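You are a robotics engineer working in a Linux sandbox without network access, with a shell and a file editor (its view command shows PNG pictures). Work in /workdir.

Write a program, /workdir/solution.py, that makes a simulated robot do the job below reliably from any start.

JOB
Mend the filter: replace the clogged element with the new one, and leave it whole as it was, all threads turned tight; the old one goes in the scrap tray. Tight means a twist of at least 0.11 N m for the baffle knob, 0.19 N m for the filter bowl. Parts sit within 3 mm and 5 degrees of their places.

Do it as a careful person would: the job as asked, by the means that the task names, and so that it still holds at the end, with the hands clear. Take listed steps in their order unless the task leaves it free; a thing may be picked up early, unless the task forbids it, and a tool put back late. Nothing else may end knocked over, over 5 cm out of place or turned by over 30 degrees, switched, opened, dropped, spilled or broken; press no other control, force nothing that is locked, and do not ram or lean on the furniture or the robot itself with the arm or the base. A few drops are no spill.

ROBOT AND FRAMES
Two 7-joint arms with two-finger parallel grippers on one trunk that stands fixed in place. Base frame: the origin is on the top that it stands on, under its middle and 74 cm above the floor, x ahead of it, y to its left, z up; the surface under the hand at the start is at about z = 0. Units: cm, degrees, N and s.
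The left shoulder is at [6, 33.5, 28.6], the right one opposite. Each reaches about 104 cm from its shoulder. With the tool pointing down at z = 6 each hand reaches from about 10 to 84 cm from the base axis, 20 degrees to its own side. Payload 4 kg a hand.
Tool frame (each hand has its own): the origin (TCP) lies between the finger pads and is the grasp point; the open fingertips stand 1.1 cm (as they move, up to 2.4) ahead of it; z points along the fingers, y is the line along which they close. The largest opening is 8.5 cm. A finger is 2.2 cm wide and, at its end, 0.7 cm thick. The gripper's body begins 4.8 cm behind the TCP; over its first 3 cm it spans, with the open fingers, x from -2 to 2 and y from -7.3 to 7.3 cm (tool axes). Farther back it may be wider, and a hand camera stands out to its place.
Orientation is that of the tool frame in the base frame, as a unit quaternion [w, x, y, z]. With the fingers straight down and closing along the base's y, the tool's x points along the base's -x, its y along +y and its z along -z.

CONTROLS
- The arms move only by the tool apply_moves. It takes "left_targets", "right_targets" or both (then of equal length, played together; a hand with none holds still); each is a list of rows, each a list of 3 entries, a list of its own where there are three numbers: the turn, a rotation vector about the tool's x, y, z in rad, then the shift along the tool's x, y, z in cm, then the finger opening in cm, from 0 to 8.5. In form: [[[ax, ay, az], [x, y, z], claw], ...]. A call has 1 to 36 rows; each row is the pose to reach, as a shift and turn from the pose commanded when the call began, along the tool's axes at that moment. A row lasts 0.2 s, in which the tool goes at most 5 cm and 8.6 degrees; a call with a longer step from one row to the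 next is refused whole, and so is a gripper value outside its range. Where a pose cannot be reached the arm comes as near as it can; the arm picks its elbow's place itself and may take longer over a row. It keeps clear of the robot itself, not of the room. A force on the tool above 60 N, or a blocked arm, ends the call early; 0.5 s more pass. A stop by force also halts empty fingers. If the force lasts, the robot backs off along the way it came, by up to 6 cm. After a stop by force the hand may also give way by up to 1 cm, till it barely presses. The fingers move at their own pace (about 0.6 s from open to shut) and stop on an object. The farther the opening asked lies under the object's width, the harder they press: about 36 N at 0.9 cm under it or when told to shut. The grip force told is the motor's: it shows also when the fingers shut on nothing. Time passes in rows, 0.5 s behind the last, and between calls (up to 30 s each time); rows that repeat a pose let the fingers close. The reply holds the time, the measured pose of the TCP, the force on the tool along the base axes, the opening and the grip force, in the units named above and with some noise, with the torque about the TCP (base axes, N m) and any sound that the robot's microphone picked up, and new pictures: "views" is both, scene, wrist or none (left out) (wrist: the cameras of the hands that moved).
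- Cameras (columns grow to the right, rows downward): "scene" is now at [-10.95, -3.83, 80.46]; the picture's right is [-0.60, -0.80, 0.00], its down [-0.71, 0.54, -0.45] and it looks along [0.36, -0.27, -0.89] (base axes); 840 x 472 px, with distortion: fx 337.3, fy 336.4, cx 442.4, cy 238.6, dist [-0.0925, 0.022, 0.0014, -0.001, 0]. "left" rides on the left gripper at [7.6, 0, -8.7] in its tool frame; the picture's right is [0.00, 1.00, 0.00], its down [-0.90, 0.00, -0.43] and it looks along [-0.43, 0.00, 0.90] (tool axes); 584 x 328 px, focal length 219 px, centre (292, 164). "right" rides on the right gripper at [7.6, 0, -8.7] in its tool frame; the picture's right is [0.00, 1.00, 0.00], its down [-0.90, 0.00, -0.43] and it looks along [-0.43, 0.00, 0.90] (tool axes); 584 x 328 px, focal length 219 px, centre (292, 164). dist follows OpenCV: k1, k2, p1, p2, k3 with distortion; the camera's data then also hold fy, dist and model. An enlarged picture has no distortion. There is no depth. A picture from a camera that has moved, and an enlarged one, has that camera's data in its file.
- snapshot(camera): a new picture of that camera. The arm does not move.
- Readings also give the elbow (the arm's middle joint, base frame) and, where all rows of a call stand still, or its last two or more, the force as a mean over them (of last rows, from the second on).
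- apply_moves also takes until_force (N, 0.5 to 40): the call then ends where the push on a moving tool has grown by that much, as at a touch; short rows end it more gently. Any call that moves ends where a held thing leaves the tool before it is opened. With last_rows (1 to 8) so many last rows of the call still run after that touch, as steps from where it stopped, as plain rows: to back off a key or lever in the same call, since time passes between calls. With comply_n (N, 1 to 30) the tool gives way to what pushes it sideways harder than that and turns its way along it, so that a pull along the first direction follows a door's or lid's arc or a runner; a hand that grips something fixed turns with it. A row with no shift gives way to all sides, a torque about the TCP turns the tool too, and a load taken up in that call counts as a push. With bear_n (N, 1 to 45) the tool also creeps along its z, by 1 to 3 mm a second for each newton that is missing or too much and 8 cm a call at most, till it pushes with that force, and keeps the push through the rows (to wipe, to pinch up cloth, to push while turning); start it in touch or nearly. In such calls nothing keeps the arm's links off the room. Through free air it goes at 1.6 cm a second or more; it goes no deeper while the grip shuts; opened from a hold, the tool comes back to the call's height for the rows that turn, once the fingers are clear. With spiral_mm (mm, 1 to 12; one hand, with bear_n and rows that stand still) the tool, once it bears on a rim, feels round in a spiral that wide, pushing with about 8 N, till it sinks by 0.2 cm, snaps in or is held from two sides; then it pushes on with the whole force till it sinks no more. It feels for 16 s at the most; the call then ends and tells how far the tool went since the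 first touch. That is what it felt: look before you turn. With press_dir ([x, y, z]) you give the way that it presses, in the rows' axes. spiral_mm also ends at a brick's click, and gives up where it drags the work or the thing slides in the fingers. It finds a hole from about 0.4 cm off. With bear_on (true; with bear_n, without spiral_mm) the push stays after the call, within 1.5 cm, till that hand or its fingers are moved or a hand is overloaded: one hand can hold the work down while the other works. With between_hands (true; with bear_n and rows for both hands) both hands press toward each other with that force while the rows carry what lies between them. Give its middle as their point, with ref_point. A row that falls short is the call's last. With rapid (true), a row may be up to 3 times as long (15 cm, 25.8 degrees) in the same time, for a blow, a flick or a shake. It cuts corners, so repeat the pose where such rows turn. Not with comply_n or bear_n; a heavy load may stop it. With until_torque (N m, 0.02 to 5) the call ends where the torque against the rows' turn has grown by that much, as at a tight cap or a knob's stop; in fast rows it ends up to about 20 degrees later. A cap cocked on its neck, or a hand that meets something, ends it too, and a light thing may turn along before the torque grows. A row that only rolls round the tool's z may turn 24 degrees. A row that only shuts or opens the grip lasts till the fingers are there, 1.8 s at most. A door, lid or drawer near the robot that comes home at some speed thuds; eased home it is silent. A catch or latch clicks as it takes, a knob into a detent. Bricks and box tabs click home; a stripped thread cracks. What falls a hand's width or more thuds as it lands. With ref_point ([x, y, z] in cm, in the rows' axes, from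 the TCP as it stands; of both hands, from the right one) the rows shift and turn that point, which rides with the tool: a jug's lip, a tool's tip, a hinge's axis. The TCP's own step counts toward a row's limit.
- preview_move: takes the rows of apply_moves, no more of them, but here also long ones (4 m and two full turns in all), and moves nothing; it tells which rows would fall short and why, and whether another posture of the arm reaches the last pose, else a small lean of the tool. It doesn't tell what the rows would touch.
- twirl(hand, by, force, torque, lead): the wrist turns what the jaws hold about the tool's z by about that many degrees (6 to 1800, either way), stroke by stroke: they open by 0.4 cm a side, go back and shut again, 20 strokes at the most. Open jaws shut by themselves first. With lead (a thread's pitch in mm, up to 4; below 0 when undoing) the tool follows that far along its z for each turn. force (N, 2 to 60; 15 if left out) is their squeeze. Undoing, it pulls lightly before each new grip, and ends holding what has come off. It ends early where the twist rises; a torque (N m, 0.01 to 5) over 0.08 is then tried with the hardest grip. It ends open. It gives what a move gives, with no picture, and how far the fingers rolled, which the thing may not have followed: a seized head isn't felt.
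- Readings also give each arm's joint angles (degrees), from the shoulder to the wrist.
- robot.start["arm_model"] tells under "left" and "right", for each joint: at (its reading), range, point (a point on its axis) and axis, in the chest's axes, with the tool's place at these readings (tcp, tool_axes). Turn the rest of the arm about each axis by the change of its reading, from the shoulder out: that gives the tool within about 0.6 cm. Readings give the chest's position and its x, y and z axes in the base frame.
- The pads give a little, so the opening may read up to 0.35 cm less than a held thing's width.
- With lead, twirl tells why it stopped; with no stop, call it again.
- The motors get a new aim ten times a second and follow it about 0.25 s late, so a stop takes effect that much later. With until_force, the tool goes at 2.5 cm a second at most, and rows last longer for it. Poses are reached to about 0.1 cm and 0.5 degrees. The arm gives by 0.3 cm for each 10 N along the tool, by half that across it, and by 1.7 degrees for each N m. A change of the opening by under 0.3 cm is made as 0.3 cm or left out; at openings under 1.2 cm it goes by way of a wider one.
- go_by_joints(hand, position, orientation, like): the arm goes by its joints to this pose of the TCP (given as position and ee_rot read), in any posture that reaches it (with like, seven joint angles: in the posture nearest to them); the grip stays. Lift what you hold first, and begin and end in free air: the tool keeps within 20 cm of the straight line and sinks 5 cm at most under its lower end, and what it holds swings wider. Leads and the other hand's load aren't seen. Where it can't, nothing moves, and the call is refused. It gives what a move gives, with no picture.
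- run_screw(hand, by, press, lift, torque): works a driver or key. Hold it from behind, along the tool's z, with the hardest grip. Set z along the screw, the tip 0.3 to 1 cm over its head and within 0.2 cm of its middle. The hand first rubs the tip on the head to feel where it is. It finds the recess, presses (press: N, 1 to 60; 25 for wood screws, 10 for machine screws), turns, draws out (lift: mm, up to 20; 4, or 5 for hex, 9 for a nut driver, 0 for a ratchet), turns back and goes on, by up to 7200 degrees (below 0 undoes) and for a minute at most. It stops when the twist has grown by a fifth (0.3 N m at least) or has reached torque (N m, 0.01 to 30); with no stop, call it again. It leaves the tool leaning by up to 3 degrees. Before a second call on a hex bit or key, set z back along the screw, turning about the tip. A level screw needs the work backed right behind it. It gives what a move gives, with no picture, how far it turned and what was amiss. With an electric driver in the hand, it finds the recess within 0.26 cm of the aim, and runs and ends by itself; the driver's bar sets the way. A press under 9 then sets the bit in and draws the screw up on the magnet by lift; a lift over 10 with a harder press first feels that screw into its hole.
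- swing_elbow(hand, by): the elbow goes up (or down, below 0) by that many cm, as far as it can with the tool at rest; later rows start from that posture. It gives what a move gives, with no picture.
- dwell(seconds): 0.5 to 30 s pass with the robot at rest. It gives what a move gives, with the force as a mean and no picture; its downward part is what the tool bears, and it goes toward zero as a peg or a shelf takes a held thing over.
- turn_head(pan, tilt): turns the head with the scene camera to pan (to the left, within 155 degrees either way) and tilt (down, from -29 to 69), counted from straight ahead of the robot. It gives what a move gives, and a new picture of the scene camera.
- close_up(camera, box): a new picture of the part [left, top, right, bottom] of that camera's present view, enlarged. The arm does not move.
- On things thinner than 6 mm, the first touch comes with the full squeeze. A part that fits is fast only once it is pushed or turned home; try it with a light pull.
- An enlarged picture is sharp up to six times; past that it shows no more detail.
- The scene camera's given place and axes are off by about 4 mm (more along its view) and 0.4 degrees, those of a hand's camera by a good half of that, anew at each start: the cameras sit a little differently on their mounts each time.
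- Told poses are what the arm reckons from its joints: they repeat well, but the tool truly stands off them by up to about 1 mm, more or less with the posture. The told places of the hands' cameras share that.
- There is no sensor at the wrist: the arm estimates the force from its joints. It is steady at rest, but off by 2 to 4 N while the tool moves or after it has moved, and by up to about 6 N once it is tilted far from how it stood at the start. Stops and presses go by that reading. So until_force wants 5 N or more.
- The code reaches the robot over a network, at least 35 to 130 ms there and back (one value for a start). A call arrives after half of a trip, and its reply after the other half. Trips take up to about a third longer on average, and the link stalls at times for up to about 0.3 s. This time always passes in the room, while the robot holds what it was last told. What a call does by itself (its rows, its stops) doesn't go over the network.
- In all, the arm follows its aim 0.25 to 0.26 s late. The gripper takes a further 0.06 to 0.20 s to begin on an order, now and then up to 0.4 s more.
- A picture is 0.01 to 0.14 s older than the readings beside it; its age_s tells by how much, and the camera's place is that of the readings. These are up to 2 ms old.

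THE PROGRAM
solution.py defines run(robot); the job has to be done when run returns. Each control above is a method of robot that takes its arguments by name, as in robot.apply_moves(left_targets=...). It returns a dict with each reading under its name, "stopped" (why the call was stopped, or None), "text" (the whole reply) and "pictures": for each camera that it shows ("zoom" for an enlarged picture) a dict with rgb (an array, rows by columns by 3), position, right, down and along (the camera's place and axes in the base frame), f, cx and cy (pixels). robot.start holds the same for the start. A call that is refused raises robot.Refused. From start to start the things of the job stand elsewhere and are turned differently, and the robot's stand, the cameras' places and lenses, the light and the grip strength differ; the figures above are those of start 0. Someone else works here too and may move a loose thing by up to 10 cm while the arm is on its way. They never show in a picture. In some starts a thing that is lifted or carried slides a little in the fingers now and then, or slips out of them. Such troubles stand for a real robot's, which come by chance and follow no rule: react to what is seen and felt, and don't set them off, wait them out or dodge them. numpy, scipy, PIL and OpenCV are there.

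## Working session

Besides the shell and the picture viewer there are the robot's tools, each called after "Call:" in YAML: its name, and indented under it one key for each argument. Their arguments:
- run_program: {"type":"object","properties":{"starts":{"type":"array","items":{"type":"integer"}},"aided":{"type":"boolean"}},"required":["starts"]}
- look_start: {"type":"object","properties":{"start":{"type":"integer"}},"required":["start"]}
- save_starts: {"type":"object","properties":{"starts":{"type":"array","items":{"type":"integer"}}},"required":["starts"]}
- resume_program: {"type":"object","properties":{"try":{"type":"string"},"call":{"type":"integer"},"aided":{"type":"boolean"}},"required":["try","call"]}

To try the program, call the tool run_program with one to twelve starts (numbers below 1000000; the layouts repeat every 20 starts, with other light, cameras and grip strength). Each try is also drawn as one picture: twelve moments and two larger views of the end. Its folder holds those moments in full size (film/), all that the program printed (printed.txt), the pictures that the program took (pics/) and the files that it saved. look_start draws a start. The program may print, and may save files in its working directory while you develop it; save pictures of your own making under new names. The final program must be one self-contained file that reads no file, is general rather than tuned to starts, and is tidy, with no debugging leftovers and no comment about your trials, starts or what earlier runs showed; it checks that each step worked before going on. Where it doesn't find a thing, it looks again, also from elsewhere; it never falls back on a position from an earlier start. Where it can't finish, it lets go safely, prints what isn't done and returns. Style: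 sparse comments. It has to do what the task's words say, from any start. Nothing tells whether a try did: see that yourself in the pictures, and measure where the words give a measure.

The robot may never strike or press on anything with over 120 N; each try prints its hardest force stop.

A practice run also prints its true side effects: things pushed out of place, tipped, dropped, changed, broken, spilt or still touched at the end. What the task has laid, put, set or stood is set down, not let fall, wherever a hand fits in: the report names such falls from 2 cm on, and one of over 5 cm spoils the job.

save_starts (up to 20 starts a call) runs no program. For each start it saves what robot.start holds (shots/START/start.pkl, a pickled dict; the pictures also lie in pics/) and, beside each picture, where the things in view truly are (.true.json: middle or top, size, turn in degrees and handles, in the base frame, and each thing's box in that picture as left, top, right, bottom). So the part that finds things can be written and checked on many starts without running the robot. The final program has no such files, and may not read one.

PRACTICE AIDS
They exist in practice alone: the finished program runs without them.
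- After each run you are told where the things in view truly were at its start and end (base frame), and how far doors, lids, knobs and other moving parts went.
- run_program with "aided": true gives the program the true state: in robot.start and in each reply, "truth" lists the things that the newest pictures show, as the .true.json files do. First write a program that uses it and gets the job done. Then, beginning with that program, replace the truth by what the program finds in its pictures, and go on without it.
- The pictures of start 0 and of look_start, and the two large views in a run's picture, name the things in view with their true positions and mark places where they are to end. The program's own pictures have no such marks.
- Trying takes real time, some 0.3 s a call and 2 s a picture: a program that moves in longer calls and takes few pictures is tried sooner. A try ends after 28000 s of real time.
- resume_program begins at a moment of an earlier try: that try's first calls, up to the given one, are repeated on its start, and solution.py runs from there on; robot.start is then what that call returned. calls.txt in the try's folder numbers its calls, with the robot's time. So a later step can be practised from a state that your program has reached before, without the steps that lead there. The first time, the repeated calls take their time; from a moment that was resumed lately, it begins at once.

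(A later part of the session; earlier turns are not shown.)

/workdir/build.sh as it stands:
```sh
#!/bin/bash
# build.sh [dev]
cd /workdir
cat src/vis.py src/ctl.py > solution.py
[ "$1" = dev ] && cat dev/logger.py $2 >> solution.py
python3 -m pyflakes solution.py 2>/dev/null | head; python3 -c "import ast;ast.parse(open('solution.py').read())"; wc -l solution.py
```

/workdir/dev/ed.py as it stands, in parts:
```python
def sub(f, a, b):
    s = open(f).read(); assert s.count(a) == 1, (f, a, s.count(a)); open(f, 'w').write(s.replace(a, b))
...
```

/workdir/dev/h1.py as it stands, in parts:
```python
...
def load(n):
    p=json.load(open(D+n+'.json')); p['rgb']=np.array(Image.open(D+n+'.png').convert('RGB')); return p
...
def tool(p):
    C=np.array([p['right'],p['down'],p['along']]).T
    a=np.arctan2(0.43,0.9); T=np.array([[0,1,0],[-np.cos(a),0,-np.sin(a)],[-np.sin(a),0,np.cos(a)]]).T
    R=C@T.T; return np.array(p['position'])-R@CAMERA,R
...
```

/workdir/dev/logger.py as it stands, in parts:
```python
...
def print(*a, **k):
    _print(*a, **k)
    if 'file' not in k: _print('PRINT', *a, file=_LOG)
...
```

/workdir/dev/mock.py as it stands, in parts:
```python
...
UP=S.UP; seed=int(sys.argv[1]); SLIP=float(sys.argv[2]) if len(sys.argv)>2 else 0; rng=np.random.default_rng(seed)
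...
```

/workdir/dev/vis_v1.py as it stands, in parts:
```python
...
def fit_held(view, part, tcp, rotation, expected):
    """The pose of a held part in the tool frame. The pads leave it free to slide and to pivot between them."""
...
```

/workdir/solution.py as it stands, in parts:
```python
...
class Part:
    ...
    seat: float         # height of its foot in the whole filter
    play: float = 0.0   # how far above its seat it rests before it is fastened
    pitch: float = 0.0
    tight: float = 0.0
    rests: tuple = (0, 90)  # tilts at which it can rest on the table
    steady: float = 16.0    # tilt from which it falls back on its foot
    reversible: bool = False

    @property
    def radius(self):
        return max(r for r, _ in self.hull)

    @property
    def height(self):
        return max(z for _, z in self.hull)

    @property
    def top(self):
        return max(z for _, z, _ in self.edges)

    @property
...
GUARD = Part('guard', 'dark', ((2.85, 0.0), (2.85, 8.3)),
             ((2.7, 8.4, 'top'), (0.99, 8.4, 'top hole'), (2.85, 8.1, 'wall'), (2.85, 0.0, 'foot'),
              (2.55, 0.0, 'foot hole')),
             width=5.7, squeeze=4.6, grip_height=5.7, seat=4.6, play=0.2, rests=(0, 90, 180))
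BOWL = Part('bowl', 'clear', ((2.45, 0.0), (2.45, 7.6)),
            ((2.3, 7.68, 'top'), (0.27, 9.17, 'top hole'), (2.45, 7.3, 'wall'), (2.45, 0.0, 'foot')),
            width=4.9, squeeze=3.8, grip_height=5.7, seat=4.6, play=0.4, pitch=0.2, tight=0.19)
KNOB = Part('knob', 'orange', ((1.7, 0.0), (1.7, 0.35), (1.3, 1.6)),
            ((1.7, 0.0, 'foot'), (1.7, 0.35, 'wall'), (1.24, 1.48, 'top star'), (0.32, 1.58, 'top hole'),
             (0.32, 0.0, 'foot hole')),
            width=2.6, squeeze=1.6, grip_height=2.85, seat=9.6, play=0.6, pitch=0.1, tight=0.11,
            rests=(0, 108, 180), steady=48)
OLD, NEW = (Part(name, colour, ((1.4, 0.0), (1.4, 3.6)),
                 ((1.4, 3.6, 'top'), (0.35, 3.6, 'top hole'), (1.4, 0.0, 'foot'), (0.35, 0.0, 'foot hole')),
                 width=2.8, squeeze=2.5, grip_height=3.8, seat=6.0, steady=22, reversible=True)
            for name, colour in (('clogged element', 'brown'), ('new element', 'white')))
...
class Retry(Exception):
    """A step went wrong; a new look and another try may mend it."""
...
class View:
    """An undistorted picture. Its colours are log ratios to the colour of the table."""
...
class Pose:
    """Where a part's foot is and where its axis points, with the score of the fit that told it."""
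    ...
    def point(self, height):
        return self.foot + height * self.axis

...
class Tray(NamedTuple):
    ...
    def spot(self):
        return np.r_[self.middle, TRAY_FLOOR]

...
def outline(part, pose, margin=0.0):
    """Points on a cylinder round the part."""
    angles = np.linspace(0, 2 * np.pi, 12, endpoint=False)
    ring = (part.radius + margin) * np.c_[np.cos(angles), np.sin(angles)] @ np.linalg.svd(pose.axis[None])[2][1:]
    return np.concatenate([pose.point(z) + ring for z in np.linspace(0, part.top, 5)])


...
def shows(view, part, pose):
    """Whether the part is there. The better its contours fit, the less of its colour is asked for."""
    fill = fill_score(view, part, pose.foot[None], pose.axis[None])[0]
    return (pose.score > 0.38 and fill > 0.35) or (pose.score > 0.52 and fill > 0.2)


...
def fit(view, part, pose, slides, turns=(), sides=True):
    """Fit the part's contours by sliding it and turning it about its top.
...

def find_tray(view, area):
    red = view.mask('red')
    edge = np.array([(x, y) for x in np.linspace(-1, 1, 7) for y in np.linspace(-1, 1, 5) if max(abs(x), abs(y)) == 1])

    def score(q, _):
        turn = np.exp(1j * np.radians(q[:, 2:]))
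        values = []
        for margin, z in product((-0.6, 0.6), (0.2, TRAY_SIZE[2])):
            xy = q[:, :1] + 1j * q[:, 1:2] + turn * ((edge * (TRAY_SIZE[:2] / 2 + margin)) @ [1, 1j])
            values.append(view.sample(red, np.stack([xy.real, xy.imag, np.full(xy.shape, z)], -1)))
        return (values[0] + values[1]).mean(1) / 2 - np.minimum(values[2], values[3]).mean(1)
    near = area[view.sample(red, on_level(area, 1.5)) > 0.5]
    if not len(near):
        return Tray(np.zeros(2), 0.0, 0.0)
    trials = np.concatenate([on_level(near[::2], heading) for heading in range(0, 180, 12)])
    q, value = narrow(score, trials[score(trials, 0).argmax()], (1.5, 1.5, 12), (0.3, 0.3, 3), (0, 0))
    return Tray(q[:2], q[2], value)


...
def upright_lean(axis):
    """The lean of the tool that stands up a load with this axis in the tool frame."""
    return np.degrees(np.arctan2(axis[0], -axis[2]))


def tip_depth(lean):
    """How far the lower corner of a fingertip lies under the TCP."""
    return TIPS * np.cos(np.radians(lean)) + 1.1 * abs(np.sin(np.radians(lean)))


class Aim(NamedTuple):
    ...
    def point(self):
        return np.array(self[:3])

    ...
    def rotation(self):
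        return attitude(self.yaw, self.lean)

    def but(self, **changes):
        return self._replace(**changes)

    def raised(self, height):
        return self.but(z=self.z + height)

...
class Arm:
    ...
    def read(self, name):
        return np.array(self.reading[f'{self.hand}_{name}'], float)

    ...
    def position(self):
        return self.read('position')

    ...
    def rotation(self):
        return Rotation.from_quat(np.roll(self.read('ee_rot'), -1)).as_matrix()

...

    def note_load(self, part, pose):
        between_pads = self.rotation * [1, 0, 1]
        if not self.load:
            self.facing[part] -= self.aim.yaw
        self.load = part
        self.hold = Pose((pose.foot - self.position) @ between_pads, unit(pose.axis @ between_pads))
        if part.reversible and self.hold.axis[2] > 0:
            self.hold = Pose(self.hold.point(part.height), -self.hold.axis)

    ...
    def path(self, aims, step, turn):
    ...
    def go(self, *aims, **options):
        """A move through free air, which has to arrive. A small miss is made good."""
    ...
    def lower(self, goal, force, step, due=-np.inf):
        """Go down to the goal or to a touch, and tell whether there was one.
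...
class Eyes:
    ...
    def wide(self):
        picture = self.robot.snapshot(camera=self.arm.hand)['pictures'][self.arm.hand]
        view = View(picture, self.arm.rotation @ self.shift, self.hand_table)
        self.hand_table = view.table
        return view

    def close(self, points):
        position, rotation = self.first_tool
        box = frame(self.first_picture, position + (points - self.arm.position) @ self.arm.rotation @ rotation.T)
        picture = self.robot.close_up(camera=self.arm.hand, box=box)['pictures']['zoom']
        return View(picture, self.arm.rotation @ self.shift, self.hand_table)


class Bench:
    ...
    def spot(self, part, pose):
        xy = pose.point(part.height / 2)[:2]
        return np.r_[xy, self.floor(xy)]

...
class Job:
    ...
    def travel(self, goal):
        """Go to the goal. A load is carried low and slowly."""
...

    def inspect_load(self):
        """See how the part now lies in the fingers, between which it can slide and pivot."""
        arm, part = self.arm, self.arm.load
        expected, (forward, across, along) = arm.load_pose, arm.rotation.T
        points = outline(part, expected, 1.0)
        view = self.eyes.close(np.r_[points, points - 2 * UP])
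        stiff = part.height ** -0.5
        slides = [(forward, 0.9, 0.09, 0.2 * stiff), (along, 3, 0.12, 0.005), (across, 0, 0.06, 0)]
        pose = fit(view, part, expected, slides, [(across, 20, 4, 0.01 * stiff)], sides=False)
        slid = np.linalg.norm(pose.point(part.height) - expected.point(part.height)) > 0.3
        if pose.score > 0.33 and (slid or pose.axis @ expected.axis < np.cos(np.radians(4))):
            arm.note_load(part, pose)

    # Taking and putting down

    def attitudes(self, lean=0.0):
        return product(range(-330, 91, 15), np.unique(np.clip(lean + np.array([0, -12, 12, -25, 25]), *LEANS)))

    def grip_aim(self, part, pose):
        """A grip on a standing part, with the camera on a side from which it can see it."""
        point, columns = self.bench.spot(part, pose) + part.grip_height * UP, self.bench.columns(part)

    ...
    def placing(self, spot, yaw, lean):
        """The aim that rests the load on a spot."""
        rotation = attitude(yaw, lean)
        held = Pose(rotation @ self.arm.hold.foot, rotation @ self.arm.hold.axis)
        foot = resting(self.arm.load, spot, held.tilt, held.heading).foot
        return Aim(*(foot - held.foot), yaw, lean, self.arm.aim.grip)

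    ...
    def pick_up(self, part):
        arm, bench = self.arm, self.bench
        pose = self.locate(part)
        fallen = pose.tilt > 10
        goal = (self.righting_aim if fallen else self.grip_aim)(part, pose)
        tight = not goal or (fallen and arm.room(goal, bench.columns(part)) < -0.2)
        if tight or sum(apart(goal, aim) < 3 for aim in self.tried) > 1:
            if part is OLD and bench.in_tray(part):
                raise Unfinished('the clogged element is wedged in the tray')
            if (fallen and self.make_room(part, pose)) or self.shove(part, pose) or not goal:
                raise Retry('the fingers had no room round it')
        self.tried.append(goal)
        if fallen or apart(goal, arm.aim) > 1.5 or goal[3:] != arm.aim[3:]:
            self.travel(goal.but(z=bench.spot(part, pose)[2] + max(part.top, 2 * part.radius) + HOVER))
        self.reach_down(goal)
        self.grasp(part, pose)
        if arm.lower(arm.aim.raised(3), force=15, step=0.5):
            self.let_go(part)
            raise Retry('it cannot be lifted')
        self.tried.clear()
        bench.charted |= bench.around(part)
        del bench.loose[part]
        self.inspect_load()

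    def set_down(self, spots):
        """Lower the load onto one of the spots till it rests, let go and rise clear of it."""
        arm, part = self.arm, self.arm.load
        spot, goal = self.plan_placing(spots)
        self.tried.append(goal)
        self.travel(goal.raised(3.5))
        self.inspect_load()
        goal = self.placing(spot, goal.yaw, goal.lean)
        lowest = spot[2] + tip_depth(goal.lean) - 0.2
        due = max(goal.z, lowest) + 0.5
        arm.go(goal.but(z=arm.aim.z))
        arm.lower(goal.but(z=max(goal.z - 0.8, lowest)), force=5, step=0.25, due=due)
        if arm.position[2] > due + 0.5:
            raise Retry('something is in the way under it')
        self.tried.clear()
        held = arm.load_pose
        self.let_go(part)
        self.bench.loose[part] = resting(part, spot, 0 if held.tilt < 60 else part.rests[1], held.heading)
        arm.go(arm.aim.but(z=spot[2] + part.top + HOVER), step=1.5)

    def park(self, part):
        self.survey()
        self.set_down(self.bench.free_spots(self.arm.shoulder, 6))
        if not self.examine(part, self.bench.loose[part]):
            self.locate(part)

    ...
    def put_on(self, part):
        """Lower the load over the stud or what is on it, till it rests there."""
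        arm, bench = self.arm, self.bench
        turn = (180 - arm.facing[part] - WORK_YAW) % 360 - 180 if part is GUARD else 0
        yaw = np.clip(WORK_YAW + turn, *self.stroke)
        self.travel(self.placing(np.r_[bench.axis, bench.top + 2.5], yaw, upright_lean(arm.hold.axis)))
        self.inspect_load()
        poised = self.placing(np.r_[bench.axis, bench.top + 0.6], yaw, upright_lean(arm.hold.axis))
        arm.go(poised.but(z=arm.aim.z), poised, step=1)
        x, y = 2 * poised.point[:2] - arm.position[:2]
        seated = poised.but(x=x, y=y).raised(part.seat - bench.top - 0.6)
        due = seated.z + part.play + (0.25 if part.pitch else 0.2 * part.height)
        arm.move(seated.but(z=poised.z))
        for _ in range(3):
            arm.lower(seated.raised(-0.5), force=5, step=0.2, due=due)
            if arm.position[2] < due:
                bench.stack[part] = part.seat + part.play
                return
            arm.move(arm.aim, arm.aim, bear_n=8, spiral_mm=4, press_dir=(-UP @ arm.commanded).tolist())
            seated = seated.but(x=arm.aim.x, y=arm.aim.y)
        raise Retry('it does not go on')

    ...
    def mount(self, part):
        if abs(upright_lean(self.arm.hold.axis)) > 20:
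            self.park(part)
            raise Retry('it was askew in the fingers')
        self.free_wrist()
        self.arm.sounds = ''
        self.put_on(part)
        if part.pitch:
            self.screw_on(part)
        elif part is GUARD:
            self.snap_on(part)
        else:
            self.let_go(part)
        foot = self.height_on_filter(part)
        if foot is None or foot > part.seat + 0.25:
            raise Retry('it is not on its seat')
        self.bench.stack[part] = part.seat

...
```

View /tmp/a.png

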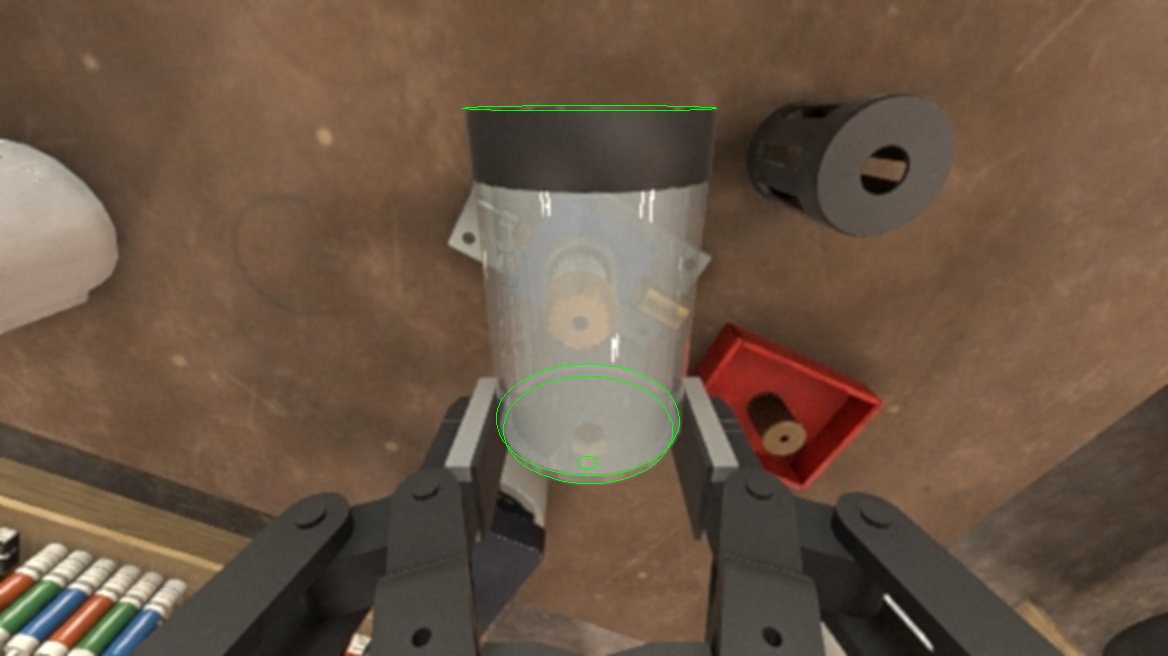

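```bash
cd /workdir && cat dev/ed.py && python3 - <<'E'
import sys; sys.path.insert(0,'dev')
from ed import *
sub(V,'''def find_tray(view, area):''','''def fit_held(view, part, expected, tool):
    """The pose of a part that may have slid and pivoted a little between the fingers of a tool with these axes."""
    forward, across, along = tool.T
    stiff = part.height ** -0.5
    slides = [(forward, 0.9, 0.09, 0.2 * stiff), (along, 3, 0.12, 0.005), (across, 0, 0.06, 0)]
    return fit(view, part, expected, slides, [(across, 20, 4, 0.01 * stiff)], sides=False)


def find_held(view, part, expected, tool, pads):
    """The same, however far it has gone. A score of zero says that the picture does not show it."""
    across, poses = tool[:, 1], [Pose(expected.foot, expected.axis)]
    for pivot in range(-100, 101, 20):
        axis = Rotation.from_rotvec(pivot * across, degrees=True).apply(expected.axis)
        slides = [(np.cross(across, axis), 1.8, 0.12, 0), (axis, part.height / 2 + 1, 0.12, 0), (across, 0, 0.06, 0)]
        pose = fit(view, part, Pose(pads - axis * part.height / 2, axis), slides, [(across, 12, 4, 0)])
        pose.score -= abs(pivot) / 2000
        poses += [pose] * bool(shows(view, part, pose))
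    return max(poses, key=lambda pose: pose.score)


def find_tray(view, area):''')
E
./build.sh; cat > dev/h3.py <<'E'
import sys, glob, pickle, time; sys.path.insert(0,'/workdir')
from solution import *
np.set_printoptions(precision=2, suppress=True)
N={'bowl guard':GUARD,'filter bowl':BOWL,'baffle knob':KNOB,'clogged element':OLD,'new element':NEW}
import random; random.seed(1)
cases=defaultdict(list)
for run in sorted(glob.glob('runs/02[1-9]*')+glob.glob('runs/03[0-4]*')):
    table=None
    for f in sorted(glob.glob(run+'/d*.pkl')):
        d=pickle.load(open(f,'rb'))
        if d['cam']!='right' or not d['tag'].endswith('wide'): continue
        if table is None: table=View(d['pic']).table
        for t in d['truth'] or []:
            if t['name'] in N and np.linalg.norm(np.array(t['centre'])-d['p'])<5 and d['w']<2*N[t['name']].radius+.15:
                cases[(t['name'],10<t['tilt']<170)].append((f,table,t))
for (name,askew),cs in cases.items():
    random.shuffle(cs); part=N[name]
    print(name,askew,len(cs))
    for f,table,t in cs[:5]:
        d=pickle.load(open(f,'rb')); view=View(d['pic'],0,table); R=d['R']; p=d['p']
        e=Pose(p+R[:,2]*part.grip_height,-R[:,2])
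        t0=time.time(); q=find_held(view,part,e,R,p+R[:,2])
        print('  ',f[5:],'score',round(q.score,2),'tilt',round(q.tilt),'true',t['tilt'],'err',q.point(part.top/2)-t['centre'],'lean',round(upright_lean(q.axis@R)),round(time.time()-t0,1),flush=True)
E
timeout 560 python3 dev/h3.py
```

```text
def sub(f, a, b):
    s = open(f).read(); assert s.count(a) == 1, (f, a, s.count(a)); open(f, 'w').write(s.replace(a, b))
V, C = '/workdir/src/vis.py', '/workdir/src/ctl.py'
1401 solution.py
bowl guard False 28
   029_start513/d025.pkl score 0.67 tilt 1 true 2 err [-0.1  -0.02 -0.02] lean -1 8.4
   029_start519/d037.pkl score 0.41 tilt 1 true 0 err [-0.16 -0.23 -0.05] lean 2 8.2
   025_start387/d025.pkl score 0.61 tilt 0 true 0 err [ 0.17 -0.02 -0.48] lean 0 7.9
   025_start386/d025.pkl score 0.63 tilt 0 true 0 err [-0.08  0.06 -0.24] lean 0 8.0
   029_start511/d025.pkl score 0.63 tilt 1 true 2 err [ 0.1   0.02 -0.04] lean -1 9.0
bowl guard True 9
   021_start360/d426.pkl score 0.51 tilt 3 true 90 err [-0.01 -1.66 -1.22] lean -38 9.8
   031_start515/d129.pkl score 0.5 tilt 90 true 90 err [-0.04 -0.14  0.54] lean -40 9.6
   021_start365/d521.pkl score 0.41 tilt 19 true 90 err [ 1.4   1.6  -0.49] lean -30 9.4
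   021_start365/d558.pkl score 0.65 tilt 83 true 90 err [ 0.15 -0.07 -0.59] lean 48 9.2
   031_start515/d174.pkl score 0.5 tilt 90 true 90 err [-0.06 -0.08  0.55] lean -41 9.2
filter bowl False 27
   021_start365/d058.pkl score 0.58 tilt 1 true 0 err [-0.11 -0.12 -0.02] lean 1 8.2
   025_start386/d060.pkl score 0.61 tilt 1 true 0 err [ 0.02 -0.12 -0.18] lean 1 5.2
   029_start508/d060.pkl score 0.59 tilt 1 true 1 err [0.15 0.32 0.07] lean 1 5.3
   029_start501/d100.pkl score 0.62 tilt 1 true 0 err [ 0.25  0.01 -0.34] lean 2 7.2
   029_start519/d072.pkl score 0.48 tilt 49 true 1 err [ 2.01  2.97 -1.34] lean 49 6.8
baffle knob False 33
   029_start519/d131.pkl score 0.6 tilt 34 true 0 err [-0.98 -1.32  1.94] lean 34 3.4
   021_start365/d113.pkl score 0.79 tilt 2 true 1 err [-0.   -0.03 -0.31] lean -2 3.6
   025_start398/d193.pkl score 0.8 tilt 0 true 1 err [-0.11 -0.13  0.85] lean 0 3.7
   025_start383/d119.pkl score 0.67 tilt 1 true 0 err [-0.12  0.02  0.01] lean -1 3.5
   021_start360/d158.pkl score 0.81 tilt 4 true 0 err [-0.07 -0.1  -0.17] lean -4 3.4
clogged element False 10
   021_start361/d193.pkl score 0.69 tilt 2 true 180 err [ 0.38 -0.2  -0.7 ] lean 14 3.7
   029_start519/d184.pkl score 0.61 tilt 4 true 0 err [-0.03 -0.19  0.05] lean 5 3.7
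   025_start383/d166.pkl score 0.67 tilt 0 true 0 err [ 0.03 -0.21 -0.53] lean 0 3.8
   025_start387/d146.pkl score 0.69 tilt 1 true 2 err [ 0.05 -0.04 -0.65] lean -1 3.9
   021_start368/d163.pkl score 0.71 tilt 2 true 0 err [-0.32 -0.15 -0.76] lean 2 3.9
clogged element True 19
   030_start513/d097.pkl score 0.71 tilt 42 true 55 err [-0.01 -0.09 -0.66] lean 42 3.8
   029_start516/d198.pkl score 0.66 tilt 12 true 168 err [-0.17 -0.11 -0.06] lean 0 3.7
   021_start362/d148.pkl score 0.64 tilt 15 true 12 err [0.31 0.15 0.32] lean 3 3.2
   029_start508/d420.pkl score 0.77 tilt 23 true 22 err [ 0.1   1.57 -1.47] lean 29 2.8
   021_start365/d137.pkl score 0.68 tilt 12 true 12 err [-0.11 -0.07 -0.24] lean 0 2.9
filter bowl True 10
   025_start398/d132.pkl score 0.61 tilt 149 true 32 err [-0.63 -1.06 -0.93] lean -116 5.2
   025_start398/d109.pkl score 0.61 tilt 149 true 32 err [-0.69 -1.11 -1.05] lean -116 6.6
   021_start371/d326.pkl score 0.6 tilt 90 true 90 err [-0.11 -0.2   0.32] lean -50 7.0
   025_start398/d090.pkl score 0.59 tilt 88 true 90 err [ 0.14 -0.33  0.56] lean 63 7.3
   025_start387/d327.pkl score 0.59 tilt 89 true 90 err [ 0.07 -0.04 -0.56] lean 54 8.4
new element True 2
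   025_start386/d223.pkl score 0.67 tilt 90 true 90 err [ 0.18  0.15 -0.09] lean 78 3.9
   032_start511/d061.pkl score 0.64 tilt 95 true 90 err [ 0.01  0.14 -0.07] lean -44 3.9
baffle knob True 5
   025_start386/d288.pkl score 0.75 tilt 103 true 108 err [0.39 0.33 0.09] lean 91 3.6
   027_start394/d099.pkl score 0.78 tilt 110 true 107 err [0.01 0.14 0.22] lean 98 3.3
   026_start394/d260.pkl score 0.81 tilt 107 true 108 err [-0.36  0.11  0.06] lean 67 3.4
   025_start394/d435.pkl score 0.67 tilt 49 true 108 err [-0.53  0.13  0.91] lean 37 3.4
   029_start519/d247.pkl score 0.66 tilt 118 true 108 err [ 0.1  -0.2  -0.02] lean 93 3.5
new element False 1
   027_start394/d069.pkl score 0.69 tilt 2 true 0 err [-0.06 -0.02  0.08] lean -2 3.9
```

```bash
cd /workdir && python3 - <<'E'
import sys; sys.path.insert(0,'dev')
from ed import *
s=open(V).read()
a=s.index('def fit_held('); b=s.index('def find_tray(')
s=s[:a]+'''def fit_held(view, part, expected, tool):
    """The pose of a part that may have slid and pivoted a little between the fingers of a tool with these axes."""
    forward, across, along = tool.T
    stiff = part.height ** -0.5
    slides = [(forward, 0.9, 0.09, 0.2 * stiff), (along, 3, 0.12, 0.005), (across, 0, 0.06, 0)]
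    return fit(view, part, expected, slides, [(across, 20, 4, 0.01 * stiff)], sides=False)


def find_held(view, part, expected, tool, pads):
    """Likely poses of a part that has slid or pivoted far between the pads, the best first."""
    across, poses = tool[:, 1], []
    for pivot in range(-100, 101, 20):
        axis = Rotation.from_rotvec(pivot * across, degrees=True).apply(expected.axis)
        slides = [(np.cross(across, axis), 1.8, 0.12, 0), (axis, part.height / 2 + 1, 0.12, 0), (across, 0, 0.06, 0)]
        poses.append(fit(view, part, Pose(pads - axis * part.height / 2, axis), slides, [(across, 12, 4, 0)]))
    return sorted((pose for pose in poses if shows(view, part, pose)), key=lambda pose: -pose.score)


'''+s[b:]
open(V,'w').write(s)
s=open(C).read()
a=s.index('    def inspect_load('); b=s.index('    # Taking and putting down')
s=s[:a]+'''    def inspect_load(self):
        """See how the part now lies in the fingers, between which it can slide and pivot. Returns whether it shows."""
        arm, part = self.arm, self.arm.load

        def look_at(guess):
            points = outline(part, guess, 1.0)
            return fit_held(self.eyes.close(np.r_[points, points - 2 * UP]), part, guess, arm.rotation)
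        expected = arm.load_pose
        pose = look_at(expected)
        if pose.score < 0.44:
            guesses = find_held(self.eyes.wide(), part, expected, arm.rotation, arm.position + arm.rotation[:, 2])
            others = [other for other in map(look_at, guesses[:3]) if other.score > pose.score + 0.08]
            pose = max(others, key=lambda other: other.score, default=pose)
        slid = np.linalg.norm(pose.point(part.height) - expected.point(part.height)) > 0.3
        if pose.score > 0.33 and (slid or pose.axis @ expected.axis < np.cos(np.radians(4))):
            arm.note_load(part, pose)
        return pose.score > 0.33

'''+s[b:]
open(C,'w').write(s)

sub(C,'''        self.travel(goal.raised(3.5))
        self.inspect_load()
        goal = self.placing(spot, goal.yaw, goal.lean)
        lowest = spot[2] + tip_depth(goal.lean) - 0.2
        due = max(goal.z, lowest) + 0.5
        arm.go(goal.but(z=arm.aim.z))
        arm.lower(goal.but(z=max(goal.z - 0.8, lowest)), force=5, step=0.25, due=due)
        if arm.position[2] > due + 0.5:
''','''        self.travel(goal.raised(3.5))
        seen = self.inspect_load()
        goal = self.placing(spot, goal.yaw, goal.lean)
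        lowest = spot[2] + tip_depth(goal.lean) - 0.2
        due = max(goal.z, lowest) + 0.5
        arm.go(goal.but(z=arm.aim.z))
        arm.lower(goal.but(z=max(goal.z - 0.8, lowest) if seen else lowest), force=5, step=0.25, due=due)
        if seen and arm.position[2] > due + 0.5:
''')
sub(C,'''    def note_load(self, part, pose):''','''    @property
    def load_askew(self):
        return abs(upright_lean(self.hold.axis)) > 20

    def note_load(self, part, pose):''')
sub(C,'''        self.inspect_load()
        poised = self.placing(''','''        self.inspect_load()
        if arm.load_askew:
            raise Retry('it has pivoted in the fingers')
        poised = self.placing(''')
sub(C,'''                bench.stack[part] = part.seat + part.play
                return
''','''                bench.stack[part] = part.seat + part.play
                return self.tried.clear()
''')
sub(C,'''        raise Retry('it does not go on')''','''        self.tried.append(poised)
        raise Retry('it does not go on')''')
sub(C,'''        if abs(upright_lean(self.arm.hold.axis)) > 20:
            self.park(part)
            raise Retry('it was askew in the fingers')''','''        if self.arm.load_askew or len(self.tried) > 1:
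            self.park(part)
            raise Retry('it had to be set down for a new grip')''')
E
./build.sh; awk 'length>120' solution.py; cat dev/mock.py | head -80; cat dev/drop2.py
```

```text
1411 solution.py
"""Crude stand-in for the robot, vision stubbed: catches programming errors only."""
import sys,pickle,importlib.util,os,numpy as np
from scipy.spatial.transform import Rotation as Rot
os.makedirs('/tmp/mock',exist_ok=True); os.chdir('/tmp/mock')
spec=importlib.util.spec_from_file_location('sol','/workdir/solution.py'); S=importlib.util.module_from_spec(spec); sys.modules['sol']=S; spec.loader.exec_module(S)
UP=S.UP; seed=int(sys.argv[1]); SLIP=float(sys.argv[2]) if len(sys.argv)>2 else 0; rng=np.random.default_rng(seed)
AX=np.array([21.,-2.]); TRAY=S.Tray(np.array([31.,-19.]),-108.,0.9)
foot={p:np.r_[AX,p.seat] for p in (S.OLD,S.KNOB,S.BOWL,S.GUARD)}; foot[S.NEW]=np.array([12.,10,0]); fast={S.KNOB:1,S.BOWL:1,S.GUARD:1}
class Refused(Exception): pass
class Robot:
    Refused=Refused
    def __init__(s):
        s.start=pickle.load(open('/workdir/shots/0/start.pkl','rb')); s.t=0; s.held=None; s.w=8.5; s.tz=0; s.f=0; s.calls=0
        s.P={h:np.array(s.start[h+'_position']) for h in ('left','right')}; s.R={h:Rot.from_quat(np.roll(s.start[h+'_ee_rot'],-1)).as_matrix() for h in s.P}; s.yaw=-150; s.dz=0
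    def reply(s,stopped=None,text='',pics={}):
        r=dict(s.start); r.update(stopped=stopped,text=text,pictures=pics,time=s.t); s.calls+=1
        for h in s.P: r[h+'_position']=list(s.P[h]+[0,0,s.dz]); r[h+'_ee_rot']=list(np.roll(Rot.from_matrix(s.R[h]).as_quat(),1))
        p=s.P['right']; r['right_joint angles']=[0]*6+[s.yaw-(np.degrees(np.arctan2(p[1]+33.5,p[0]-6))-170)]
        r['right_gripper_width']=s.w; r['right_finger_force']=30 if s.held else 0; r['right_wrist_torque']=[0,0,round(s.tz+0.1+rng.normal()*0.07,2)]; r['right_wrist_force']=[0,0,s.f]
        return r
    def support(s,part):
        if S.apart(foot[part],AX)<1: return part.seat+part.play
        return 0.4 if TRAY.outside(foot[part][:2])<0 else 0
    def apply_moves(s,views,left_targets=None,right_targets=None,**o):
        h='left' if left_targets else 'right'; rows=left_targets or right_targets; P0,R0=s.P[h].copy(),s.R[h].copy(); s.t+=0.6; text=''; s.tz=0; s.f=0
        assert 1<=len(rows)<=36
        for rv,sh,g in rows:
            p=P0+R0@sh; R=R0@Rot.from_rotvec(rv).as_matrix(); d=Rot.from_matrix(s.R[h].T@R).as_rotvec(degrees=True); dp=p-s.P[h]
            pure=np.linalg.norm(dp)<1e-3 and np.hypot(*d[:2])<0.01
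            assert np.linalg.norm(dp)<=5 and np.linalg.norm(d)<=(24 if pure else 8.6) and 0<=g<=8.5,(dp,d,g)
            s.t+=max(0.2,np.linalg.norm(d)/65); s.P[h],s.R[h]=p,R
            if h=='left': continue
            dy=(Rot.from_matrix(R0.T@R).as_rotvec()*0)[2]+(s.R[h]@d)[2]; s.yaw+=dy; part=s.held
            if part and g>part.width:
                s.held=None; s.P[h]=p; s.dz=0
                if not fast.get(part):
                    drop=foot[part][2]-s.support(part); foot[part][2]-=drop
                    if drop>1: print('   DROP',part.name,drop)
            elif part:
                if fast.get(part):
                    if part.pitch:
                        foot[part][2]+=part.pitch*dy/360
                        if foot[part][2]<part.seat: foot[part][2]=part.seat; s.tz=0.35
                        if foot[part][2]>part.seat+part.play: fast[part]=0
                        if s.tz and 'until_torque' in o: return s.reply('torque')
                    s.dz=foot[part][2]-s.off[2]-p[2]
                    if part is S.GUARD and s.dz<-0.7: fast[part]=0; text='heard: pop'
                    if fast[part] and s.dz<-0.3 and o.get('until_force',99)<10: s.P[h][2]+=s.dz; s.dz=0; return s.reply('force')
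                if not fast.get(part):
                    foot[part]=p+s.off; s.dz=max(0,s.support(part)-foot[part][2]); foot[part][2]+=s.dz
                    if s.dz>0.1 and 'until_force' in o: s.P[h][2]+=s.dz; s.dz=0; return s.reply('force')
                    if s.dz>0 and part.pitch and dy<-1 and S.apart(foot[part],AX)<1: fast[part]=1; foot[part][2]-=0.001
                    if not s.dz and rng.random()<SLIP:
                        print('   SLIP',part.name); s.held=None; s.w=g
                        if S.apart(foot[part],AX)>1: foot[part][:2]+=rng.normal(size=2)*2
                        foot[part][2]=s.support(part); return s.reply('the held thing left the tool')
            else:
                near=[q for q in foot if S.apart(foot[q],p)<1 and foot[q][2]<p[2]-1<foot[q][2]+q.height+1 and g<q.width<s.w]
                if near: s.held=max(near,key=lambda q:q.width); s.off=foot[s.held]-p
                if g==0 and p[2]<14.7 and not fast[S.GUARD]: fast[S.GUARD]=1; foot[S.GUARD][2]=4.6; text='heard: snap'
            s.w=s.held.width-0.1 if s.held else g
        return s.reply(text=text)
    def preview_move(s,right_targets): assert len(right_targets)<=36; return dict(text='every row is in reach')
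    def go_by_joints(s,hand,position,orientation,like): s.P[hand]=np.array(position); s.R[hand]=Rot.from_quat(np.roll(orientation,-1)).as_matrix(); return s.reply()
    def turn_head(s,**k): return s.reply(pics=s.start['pictures'])
    def close_up(s,camera,box): assert box[2]>box[0] and box[3]>box[1],box; return s.reply(pics=dict(zoom=camera))
    def snapshot(s,camera): return s.reply(pics={camera:camera})
robot=Robot()
class View:
    def __init__(s,pic,shift=0,table=None):
        R=robot.R['right']; s.table=0; s.eye=robot.P['right']+R@[7.6,0,-8.7] if pic=='right' else np.array([-10,0,80.]); s.axes=np.array([R[:,1],R[:,0],R[:,2]])
    def mask(s,c): return c
    def sample(s,c,P,o=0):
        free=np.all([S.apart(P,foot[p])>p.radius for p in foot],0)
        return 1.0*free if c=='red' else 1.0*(free&(S.apart(P,AX)>6)&(TRAY.outside(P[:,:2])>0)&(P[:,0]<46)&(np.abs(P[:,1])<34))
S.View=View
def fit(view,part,pose,slides,*a,**k):
    ok=np.linalg.norm(foot[part]-pose.foot)<2.5; return S.Pose(foot[part].copy(),UP,0.7*ok)
if hasattr(S,'_fit'): S._fit=fit; S.fill_score=lambda *a:[1]
else: S.fit=fit
_rng = np.random.default_rng(int(_time.time() * 1000) % 100000)
_carries = [(p, k) for p in (GUARD, BOWL, KNOB) for k in (0, 1)] + [(OLD, 0), (NEW, 1)]
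_plan = {_carries[i]: _rng.uniform(3, 32) for i in _rng.choice(8, 2, replace=False)}
_log('PLAN', {(p.name, k): round(d) for (p, k), d in _plan.items()})
_state = dict(phase=0, gone=0.0)
_move, _handle2 = Arm.move, Job.handle
def _h2(s, part, action):
    _state.update(phase=int(action.__name__ == 'mount'), gone=0.0)
    return _handle2(s, part, action)
def _m(s, *aims, step=4.5, **options):
    key = (s.load, _state['phase'])
    if key in _plan and not options:
        last = s.aim
        rows = s.path(aims, step, 8)
        for k, row in enumerate(rows):
            _state['gone'] += np.linalg.norm(row.point - last.point); last = row
            if _state['gone'] > _plan[key]:
                del _plan[key]
                _log('DROP', s.load.name, row.point)
                rows = rows[:k] + [r.but(grip=s.load.width + 1.5) for r in (row, row, row)]
                return _move(s, *rows)
    return _move(s, *aims, step=step, **options)
Arm.move, Job.handle = _m, _h2
```

```bash
cd /workdir && ./build.sh && for s in 1 2; do python3 dev/mock.py $s 0.01 | tail -4; done; ./build.sh dev
```

```text
1411 solution.py
   SLIP guard
The guard: it slipped out of the fingers.
The filter is mended.
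630.9253326115897 380 {'clogg': ([31.0, -19.0, 0.4], None), 'knob': ([21.0, -2.0, 9.6], 1), 'bowl': ([21.0, -2.0, 4.6], 1), 'guard': ([21.0, -2.0, 4.6], 1), 'new e': ([21.0, -2.0, 6.0], None)}
   SLIP knob
The knob: it slipped out of the fingers.
The filter is mended.
567.0484095346592 321 {'clogg': ([31.0, -19.0, 0.4], None), 'knob': ([21.0, -2.0, 9.6], 1), 'bowl': ([21.0, -2.0, 4.6], 1), 'guard': ([21.0, -2.0, 4.6], 1), 'new e': ([21.0, -2.0, 6.0], None)}
1478 solution.py
```

Call:
run_program:
  starts: [622]
  aided: true

```text
start 622: the program ran to its end; ended at 592 s after 369 calls; force stops 0; side effects: none; picture: runs/036_start622/film.png
truly, at the start (base frame, cm): new element middle [12.1, 15.9, 1.8], turned -77.0 degrees; filter bowl middle [21.0, 3.0, 9.2], turned -90.0 degrees; bowl guard middle [21.0, 3.0, 8.8], turned -90.0 degrees; scrap tray top [17.6, -14.5, 0.4], turned -85.0 degrees; leaflet middle [51.4, 10.2, 13.3], turned -73.0 degrees; push-in bulb middle [40.5, 38.1, 3.2], turned -90.0 degrees; socket sleeve middle [34.4, 37.8, 1.3], turned -90.0 degrees; push-in bulb middle [40.5, 43.9, 3.2], turned -90.0 degrees; socket sleeve middle [34.1, 43.6, 1.3], turned -90.0 degrees; push-in bulb middle [40.5, 49.7, 3.2], turned -90.0 degrees; spacer ring middle [28.2, 44.1, 0.5], turned -90.0 degrees; socket sleeve middle [33.8, 49.4, 1.3], turned -90.0 degrees; scrap tray middle [17.6, -14.5, 1.4], turned -85.0 degrees
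truly, at the end (base frame, cm): baffle knob middle [21.0, 3.0, 10.4], turned 155.0 degrees; filter bowl middle [21.0, 3.0, 9.2], turned -29.0 degrees; bowl guard middle [21.0, 3.0, 8.8], turned -91.0 degrees; clogged element middle [17.2, -14.3, 2.2], turned -90.0 degrees; scrap tray top [17.6, -14.5, 0.4], turned -85.0 degrees; scrap tray middle [17.6, -14.5, 1.4], turned -85.0 degrees; leaflet middle [51.4, 10.2, 13.3], turned -73.0 degrees; push-in bulb middle [40.5, 55.5, 3.2], turned -90.0 degrees; push-in bulb middle [40.5, 49.7, 3.2], turned -90.0 degrees; push-in bulb middle [40.5, 43.9, 3.2], turned -90.0 degrees; socket sleeve middle [33.5, 55.2, 1.3], turned -90.0 degrees; socket sleeve middle [33.8, 49.4, 1.3], turned -90.0 degrees; pendant stem middle [29.0, 67.0, 11.6], turned -90.0 degrees; leaflet middle [56.9, 65.0, 13.3], turned -90.0 degrees; socket sleeve middle [34.1, 43.6, 1.3], turned -90.0 degrees; push-in bulb middle [40.5, 38.1, 3.2], turned -90.0 degrees
The filter is mended.
time 591.5
```

```bash
cd /workdir && grep -n "FIT\|==" runs/036_start622/log.txt | cut -c1-210 | tail -28; echo; grep -n "feel_twist\|screw_on" runs/036_start622/log.txt | sed 's/j7=[^ ]* //' | cut -c1-200 | grep -v regrip | head -70
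```

```text
237:== knob mount stroke [-262.22   57.78] axis [20.92  3.04] shift [-0.04 -0.18  0.31]
245:   FIT knob foot=[32.93 16.    0.  ] tilt=0.0 moved=[0.13 0.   0.  ] score=0.81 fill=1.00 err=[-0.07  0.2  -0.01] ttilt=0 tyaw=-180.0
246:   FIT knob foot=[32.93 16.    0.  ] tilt=0.0 moved=[0.13 0.   0.  ] score=0.81 fill=1.00 err=[-0.07  0.2  -0.01] ttilt=0 tyaw=-180.0
247:   FIT knob foot=[34.05 16.2   1.73] tilt=108.0 moved=[-0.1   0.03  0.  ] score=0.51 fill=0.95 err=[0.3  0.35 0.69] ttilt=0 tyaw=-180.0
248:   FIT knob foot=[33.81 16.61  1.73] tilt=108.0 moved=[-0.3   0.05  0.  ] score=0.54 fill=1.00 err=[0.21 0.36 0.69] ttilt=0 tyaw=-180.0
249:   FIT knob foot=[33.81 16.61  1.73] tilt=108.0 moved=[-0.08 -0.27  0.  ] score=0.54 fill=1.00 err=[0.21 0.35 0.69] ttilt=0 tyaw=-180.0
250:   FIT knob foot=[33.54 16.74  1.73] tilt=108.0 moved=[ 0.01 -0.31  0.  ] score=0.49 fill=0.95 err=[0.29 0.24 0.69] ttilt=0 tyaw=-180.0
251:   FIT knob foot=[33.52 16.73  1.73] tilt=108.0 moved=[ 0.38 -0.28  0.  ] score=0.48 fill=1.00 err=[0.51 0.18 0.69] ttilt=0 tyaw=-180.0
252:   FIT knob foot=[33.47 16.68  1.73] tilt=108.0 moved=[0.82 0.24 0.  ] score=0.49 fill=0.84 err=[1.22 0.94 0.69] ttilt=0 tyaw=-180.0
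253:   FIT knob foot=[33.47 16.68  1.73] tilt=108.0 moved=[0.78 0.64 0.  ] score=0.49 fill=0.84 err=[1.22 0.95 0.69] ttilt=0 tyaw=-180.0
254:   FIT knob foot=[33.71 16.23  1.73] tilt=108.0 moved=[0.8  0.52 0.  ] score=0.47 fill=0.84 err=[1.08 1.09 0.69] ttilt=0 tyaw=-180.0
255:   FIT knob foot=[33.71 16.23  1.73] tilt=108.0 moved=[0.44 0.68 0.  ] score=0.47 fill=0.84 err=[1.08 1.09 0.69] ttilt=0 tyaw=-180.0
256:   FIT knob foot=[33.41 16.32  1.6 ] tilt=180.0 moved=[0.01 0.02 0.  ] score=0.54 fill=1.00 err=[0.41 0.52 0.01] ttilt=0 tyaw=-180.0
263:   FIT knob foot=[32.87 16.02  3.1 ] tilt=0.1 moved=[-0.03  0.01  0.03] score=0.72 fill=0.89 err=[-0.03  0.13  0.09] ttilt=0 tyaw=-179.0
266:   FIT knob foot=[20.83  3.01 13.24] tilt=0.1 moved=[-0.02  0.03  0.04] score=0.75 fill=0.93 err=[-0.06  0.11  0.03] ttilt=0 tyaw=-179.0
332:   FIT knob foot=[20.87  3.13  9.57] tilt=0.0 moved=[-0.06  0.1  -0.73] score=0.78 fill=1.00 err=[-0.13  0.13 -0.04] ttilt=0 tyaw=155.0
333:== bowl mount stroke [-262.22   57.78] axis [20.92  3.04] shift [-0.04 -0.18  0.31]
341:   FIT bowl foot=[20.82 17.92  0.  ] tilt=0.0 moved=[ 0.02 -0.08  0.  ] score=0.61 fill=0.97 err=[-0.18  0.12 -0.01] ttilt=0 tyaw=-29.0
342:   FIT bowl foot=[20.82 17.92  0.  ] tilt=0.0 moved=[ 0.02 -0.08  0.  ] score=0.61 fill=0.97 err=[-0.18  0.12 -0.01] ttilt=0 tyaw=-29.0
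349:   FIT bowl foot=[20.79 18.05  3.16] tilt=0.1 moved=[-0.02  0.08  0.02] score=0.56 fill=0.97 err=[-0.1   0.14  0.04] ttilt=0 tyaw=-28.0
352:   FIT bowl foot=[20.93  3.14 13.66] tilt=0.0 moved=[-0.    0.05  0.06] score=0.57 fill=0.96 err=[-0.16  0.04  0.04] ttilt=0 tyaw=-28.0
377:   FIT bowl foot=[20.89  3.09  4.58] tilt=0.0 moved=[-0.03  0.06 -0.72] score=0.66 fill=0.87 err=[-0.11  0.09 -0.03] ttilt=0 tyaw=-29.0
378:== guard mount stroke [-262.22   57.78] axis [20.92  3.04] shift [-0.04 -0.18  0.31]
386:   FIT guard foot=[31.96 -4.95  0.  ] tilt=0.0 moved=[-0.04 -0.15  0.  ] score=0.62 fill=0.72 err=[-0.04  0.15  0.  ] ttilt=0 tyaw=-90.0
387:   FIT guard foot=[31.96 -4.95  0.  ] tilt=0.0 moved=[-0.04  0.15  0.  ] score=0.62 fill=0.72 err=[-0.04  0.15  0.  ] ttilt=0 tyaw=-90.0
394:   FIT guard foot=[31.83 -4.81  2.99] tilt=0.4 moved=[-0.04  0.05  0.02] score=0.63 fill=0.73 err=[-0.06  0.16 -0.01] ttilt=0 tyaw=-91.0
397:   FIT guard foot=[20.89  3.09 16.31] tilt=0.3 moved=[-0.05  0.08  0.06] score=0.60 fill=0.95 err=[-0.1   0.07  0.01] ttilt=0 tyaw=-90.0
412:   FIT guard foot=[20.88  3.12  4.59] tilt=0.0 moved=[-0.05  0.08 -0.71] score=0.63 fill=0.90 err=[-0.12  0.12 -0.01] ttilt=0 tyaw=-91.0

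270:228 t=340.6 _h/mount/screw_on p=[20.98  3.06 13.03] yaw=98 F=[-2.   1.8  5.3] Tz=0.02 w=2.58 g=30.5 {'until_torque': 0.35} 
271:229 t=341.8 mount/screw_on/let_go p=[20.96  2.95 13.03] yaw=98 F=[-1.7  2.   0.9] Tz=0.03 w=3.81 g=0.1  
275:233 t=353.9 _h/mount/screw_on p=[20.98  2.99 12.96] yaw=118 F=[2.8 0.3 1.2] Tz=-0.05 w=2.52 g=28.2 {'until_torque': 0.3} 
276:234 t=355.2 mount/screw_on/feel_twist p=[20.95  2.99 12.95] yaw=97 F=[1.9 0.  1.4] Tz=-0.02 w=2.52 g=27.6  
277:235 t=356.4 mount/screw_on/feel_twist/let_go p=[20.86  3.04 12.92] yaw=98 F=[-0.6  0.1  1.2] Tz=0.05 w=3.84 g=0.1  
281:239 t=368.0 _h/mount/screw_on p=[20.97  2.99 12.88] yaw=118 F=[ 1.8 -1.   0.9] Tz=0.08 w=2.55 g=27.7 {'until_torque': 0.3} 
282:240 t=369.3 mount/screw_on/feel_twist p=[20.94  2.98 12.87] yaw=98 F=[2.3 0.9 1.3] Tz=-0.06 w=2.55 g=27.5  
283:241 t=370.5 mount/screw_on/feel_twist/let_go p=[20.89  2.97 12.86] yaw=98 F=[-1.   0.3  1.7] Tz=-0.16 w=3.77 g=0.0  
287:245 t=384.1 _h/mount/screw_on p=[20.98  3.01 12.82] yaw=119 F=[2.5 0.5 3.5] Tz=-0.02 w=2.58 g=29.9 {'until_torque': 0.3} 
288:246 t=385.5 mount/screw_on/feel_twist p=[20.96  3.01 12.81] yaw=98 F=[1.9 0.4 3.3] Tz=0.08 w=2.58 g=30.3  
289:247 t=386.6 mount/screw_on/feel_twist/let_go p=[20.85  3.01 12.79] yaw=98 F=[-1.1  0.1  0.7] Tz=0.06 w=3.81 g=0.1  
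293:251 t=399.3 _h/mount/screw_on p=[20.98  2.97 12.7 ] yaw=119 F=[0.  1.9 1. ] Tz=-0.01 w=2.52 g=27.7 {'until_torque': 0.3} 
294:252 t=400.6 mount/screw_on/feel_twist p=[20.95  2.97 12.69] yaw=97 F=[1.4 0.7 0.5] Tz=-0.04 w=2.52 g=27.9  
295:253 t=401.8 mount/screw_on/feel_twist/let_go p=[20.84  2.96 12.69] yaw=98 F=[-0.5  0.6  0.1] Tz=0.02 w=3.84 g=0.1  
299:257 t=414.2 _h/mount/screw_on p=[20.97  2.98 12.58] yaw=118 F=[ 2.3 -0.3  1.2] Tz=0.0 w=2.55 g=26.5 {'until_torque': 0.3} 
300:258 t=415.6 mount/screw_on/feel_twist p=[20.95  2.97 12.57] yaw=97 F=[ 2.2 -0.5  1. ] Tz=0.06 w=2.55 g=26.8  
301:259 t=416.7 mount/screw_on/feel_twist/let_go p=[20.87  3.02 12.57] yaw=98 F=[-1.5  0.   1. ] Tz=0.03 w=3.77 g=0.1  
305:263 t=428.4 _h/mount/screw_on p=[20.98  2.99 12.5 ] yaw=119 F=[2.2 0.  0.5] Tz=-0.04 w=2.58 g=30.1 {'until_torque': 0.3} 
306:264 t=429.8 mount/screw_on/feel_twist p=[20.95  2.99 12.5 ] yaw=97 F=[2.6 0.  0.8] Tz=-0.05 w=2.58 g=30.3  
307:265 t=430.9 mount/screw_on/feel_twist/let_go p=[20.84  2.99 12.49] yaw=98 F=[-0.9 -0.4 -0.1] Tz=-0.04 w=3.81 g=0.0  
311:269 t=442.1 _h/mount/screw_on p=[20.96  3.08 12.47] yaw=-82 F=[-0.5  1.1  2.1] Tz=-0.22 w=2.52 g=27.8 {'until_torque': 0.3} stopped in row 8 (right hand): the torque grew by the amount asked; the 
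312:270 t=443.4 mount/screw_on/feel_twist p=[20.98  3.13 12.44] yaw=-102 F=[-1.8  1.9  4.2] Tz=0.06 w=2.55 g=29.4  
313:271 t=444.6 mount/screw_on/feel_twist/let_go p=[20.88  3.03 12.44] yaw=-103 F=[-1.7  0.8  1. ] Tz=-0.04 w=3.77 g=0.1  
317:275 t=450.7 _h/mount/screw_on p=[20.92  2.97 12.49] yaw=50 F=[-1.4 -1.4  2.8] Tz=-0.05 w=2.55 g=28.6 {'until_torque': 0.3} stopped in row 3 (right hand): the torque grew by the amount asked; the c
318:276 t=452.1 mount/screw_on/feel_twist p=[21.09  3.12 12.46] yaw=29 F=[ 0.4 -1.1  3.7] Tz=0.21 w=2.55 g=29.2  
319:277 t=453.2 mount/screw_on/feel_twist/let_go p=[20.97  3.13 12.44] yaw=29 F=[-1.1  0.3  0.3] Tz=0.06 w=3.84 g=0.0  
323:281 t=457.9 mount/screw_on/feel_twist p=[21.02  3.1  12.44] yaw=37 F=[ 0.8 -0.9  4.9] Tz=0.26 w=2.58 g=30.6  
324:282 t=459.2 mount/screw_on/feel_twist/let_go p=[21.    3.08 12.35] yaw=37 F=[-1.4  0.3  0.2] Tz=-0.04 w=3.81 g=0.2  
328:286 t=463.4 mount/screw_on/feel_twist p=[21.03  3.08 12.45] yaw=37 F=[-0.1 -1.1  6.7] Tz=0.14 w=2.58 g=29.7  
329:287 t=464.8 mount/screw_on/feel_twist/let_go p=[20.99  3.1  12.39] yaw=37 F=[-0.7  1.4  0.9] Tz=-0.19 w=3.81 g=0.0  
356:312 t=501.6 _h/mount/screw_on p=[20.95  3.01 10.53] yaw=98 F=[-1.4  3.2  4.2] Tz=0.1 w=4.79 g=29.7 {'until_torque': 0.35} 
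357:313 t=502.7 mount/screw_on/let_go p=[20.95  2.97 10.51] yaw=98 F=[-1.9  0.1  1.5] Tz=-0.03 w=6.09 g=0.1  
361:317 t=514.3 _h/mount/screw_on p=[20.97  3.02 10.61] yaw=119 F=[-0.9 -0.4  1.5] Tz=0.01 w=4.83 g=31.2 {'until_torque': 0.3} 
362:318 t=515.7 mount/screw_on/feel_twist p=[20.96  3.01 10.6 ] yaw=98 F=[-1.4 -0.8  0.6] Tz=0.04 w=4.83 g=30.7  
363:319 t=516.8 mount/screw_on/feel_twist/let_go p=[20.96  3.01 10.6 ] yaw=98 F=[-1.2 -0.5  0.5] Tz=0.04 w=6.12 g=0.0  
367:323 t=529.3 _h/mount/screw_on p=[20.97  3.02 10.5 ] yaw=135 F=[-2.7  1.4  1.6] Tz=-0.23 w=4.83 g=29.5 {'until_torque': 0.3} stopped in row 14 (right hand): the torque grew by the amount asked; the
368:324 t=530.6 mount/screw_on/feel_twist p=[20.81  3.32 10.51] yaw=116 F=[-0.9  3.6  1.3] Tz=0.5 w=4.76 g=27.9  
369:325 t=532.0 mount/screw_on/feel_twist/let_go p=[20.93  3.   10.5 ] yaw=115 F=[-0.3 -0.3  1.1] Tz=-0.13 w=6.09 g=0.0  
373:329 t=540.2 mount/screw_on/feel_twist p=[20.98  3.05 10.4 ] yaw=39 F=[ 1.4 -1.2  4. ] Tz=0.66 w=4.83 g=31.9  
374:330 t=541.5 mount/screw_on/feel_twist/let_go p=[20.92  3.08 10.4 ] yaw=37 F=[-1.4  0.9  1. ] Tz=0.05 w=6.15 g=0.1  
```

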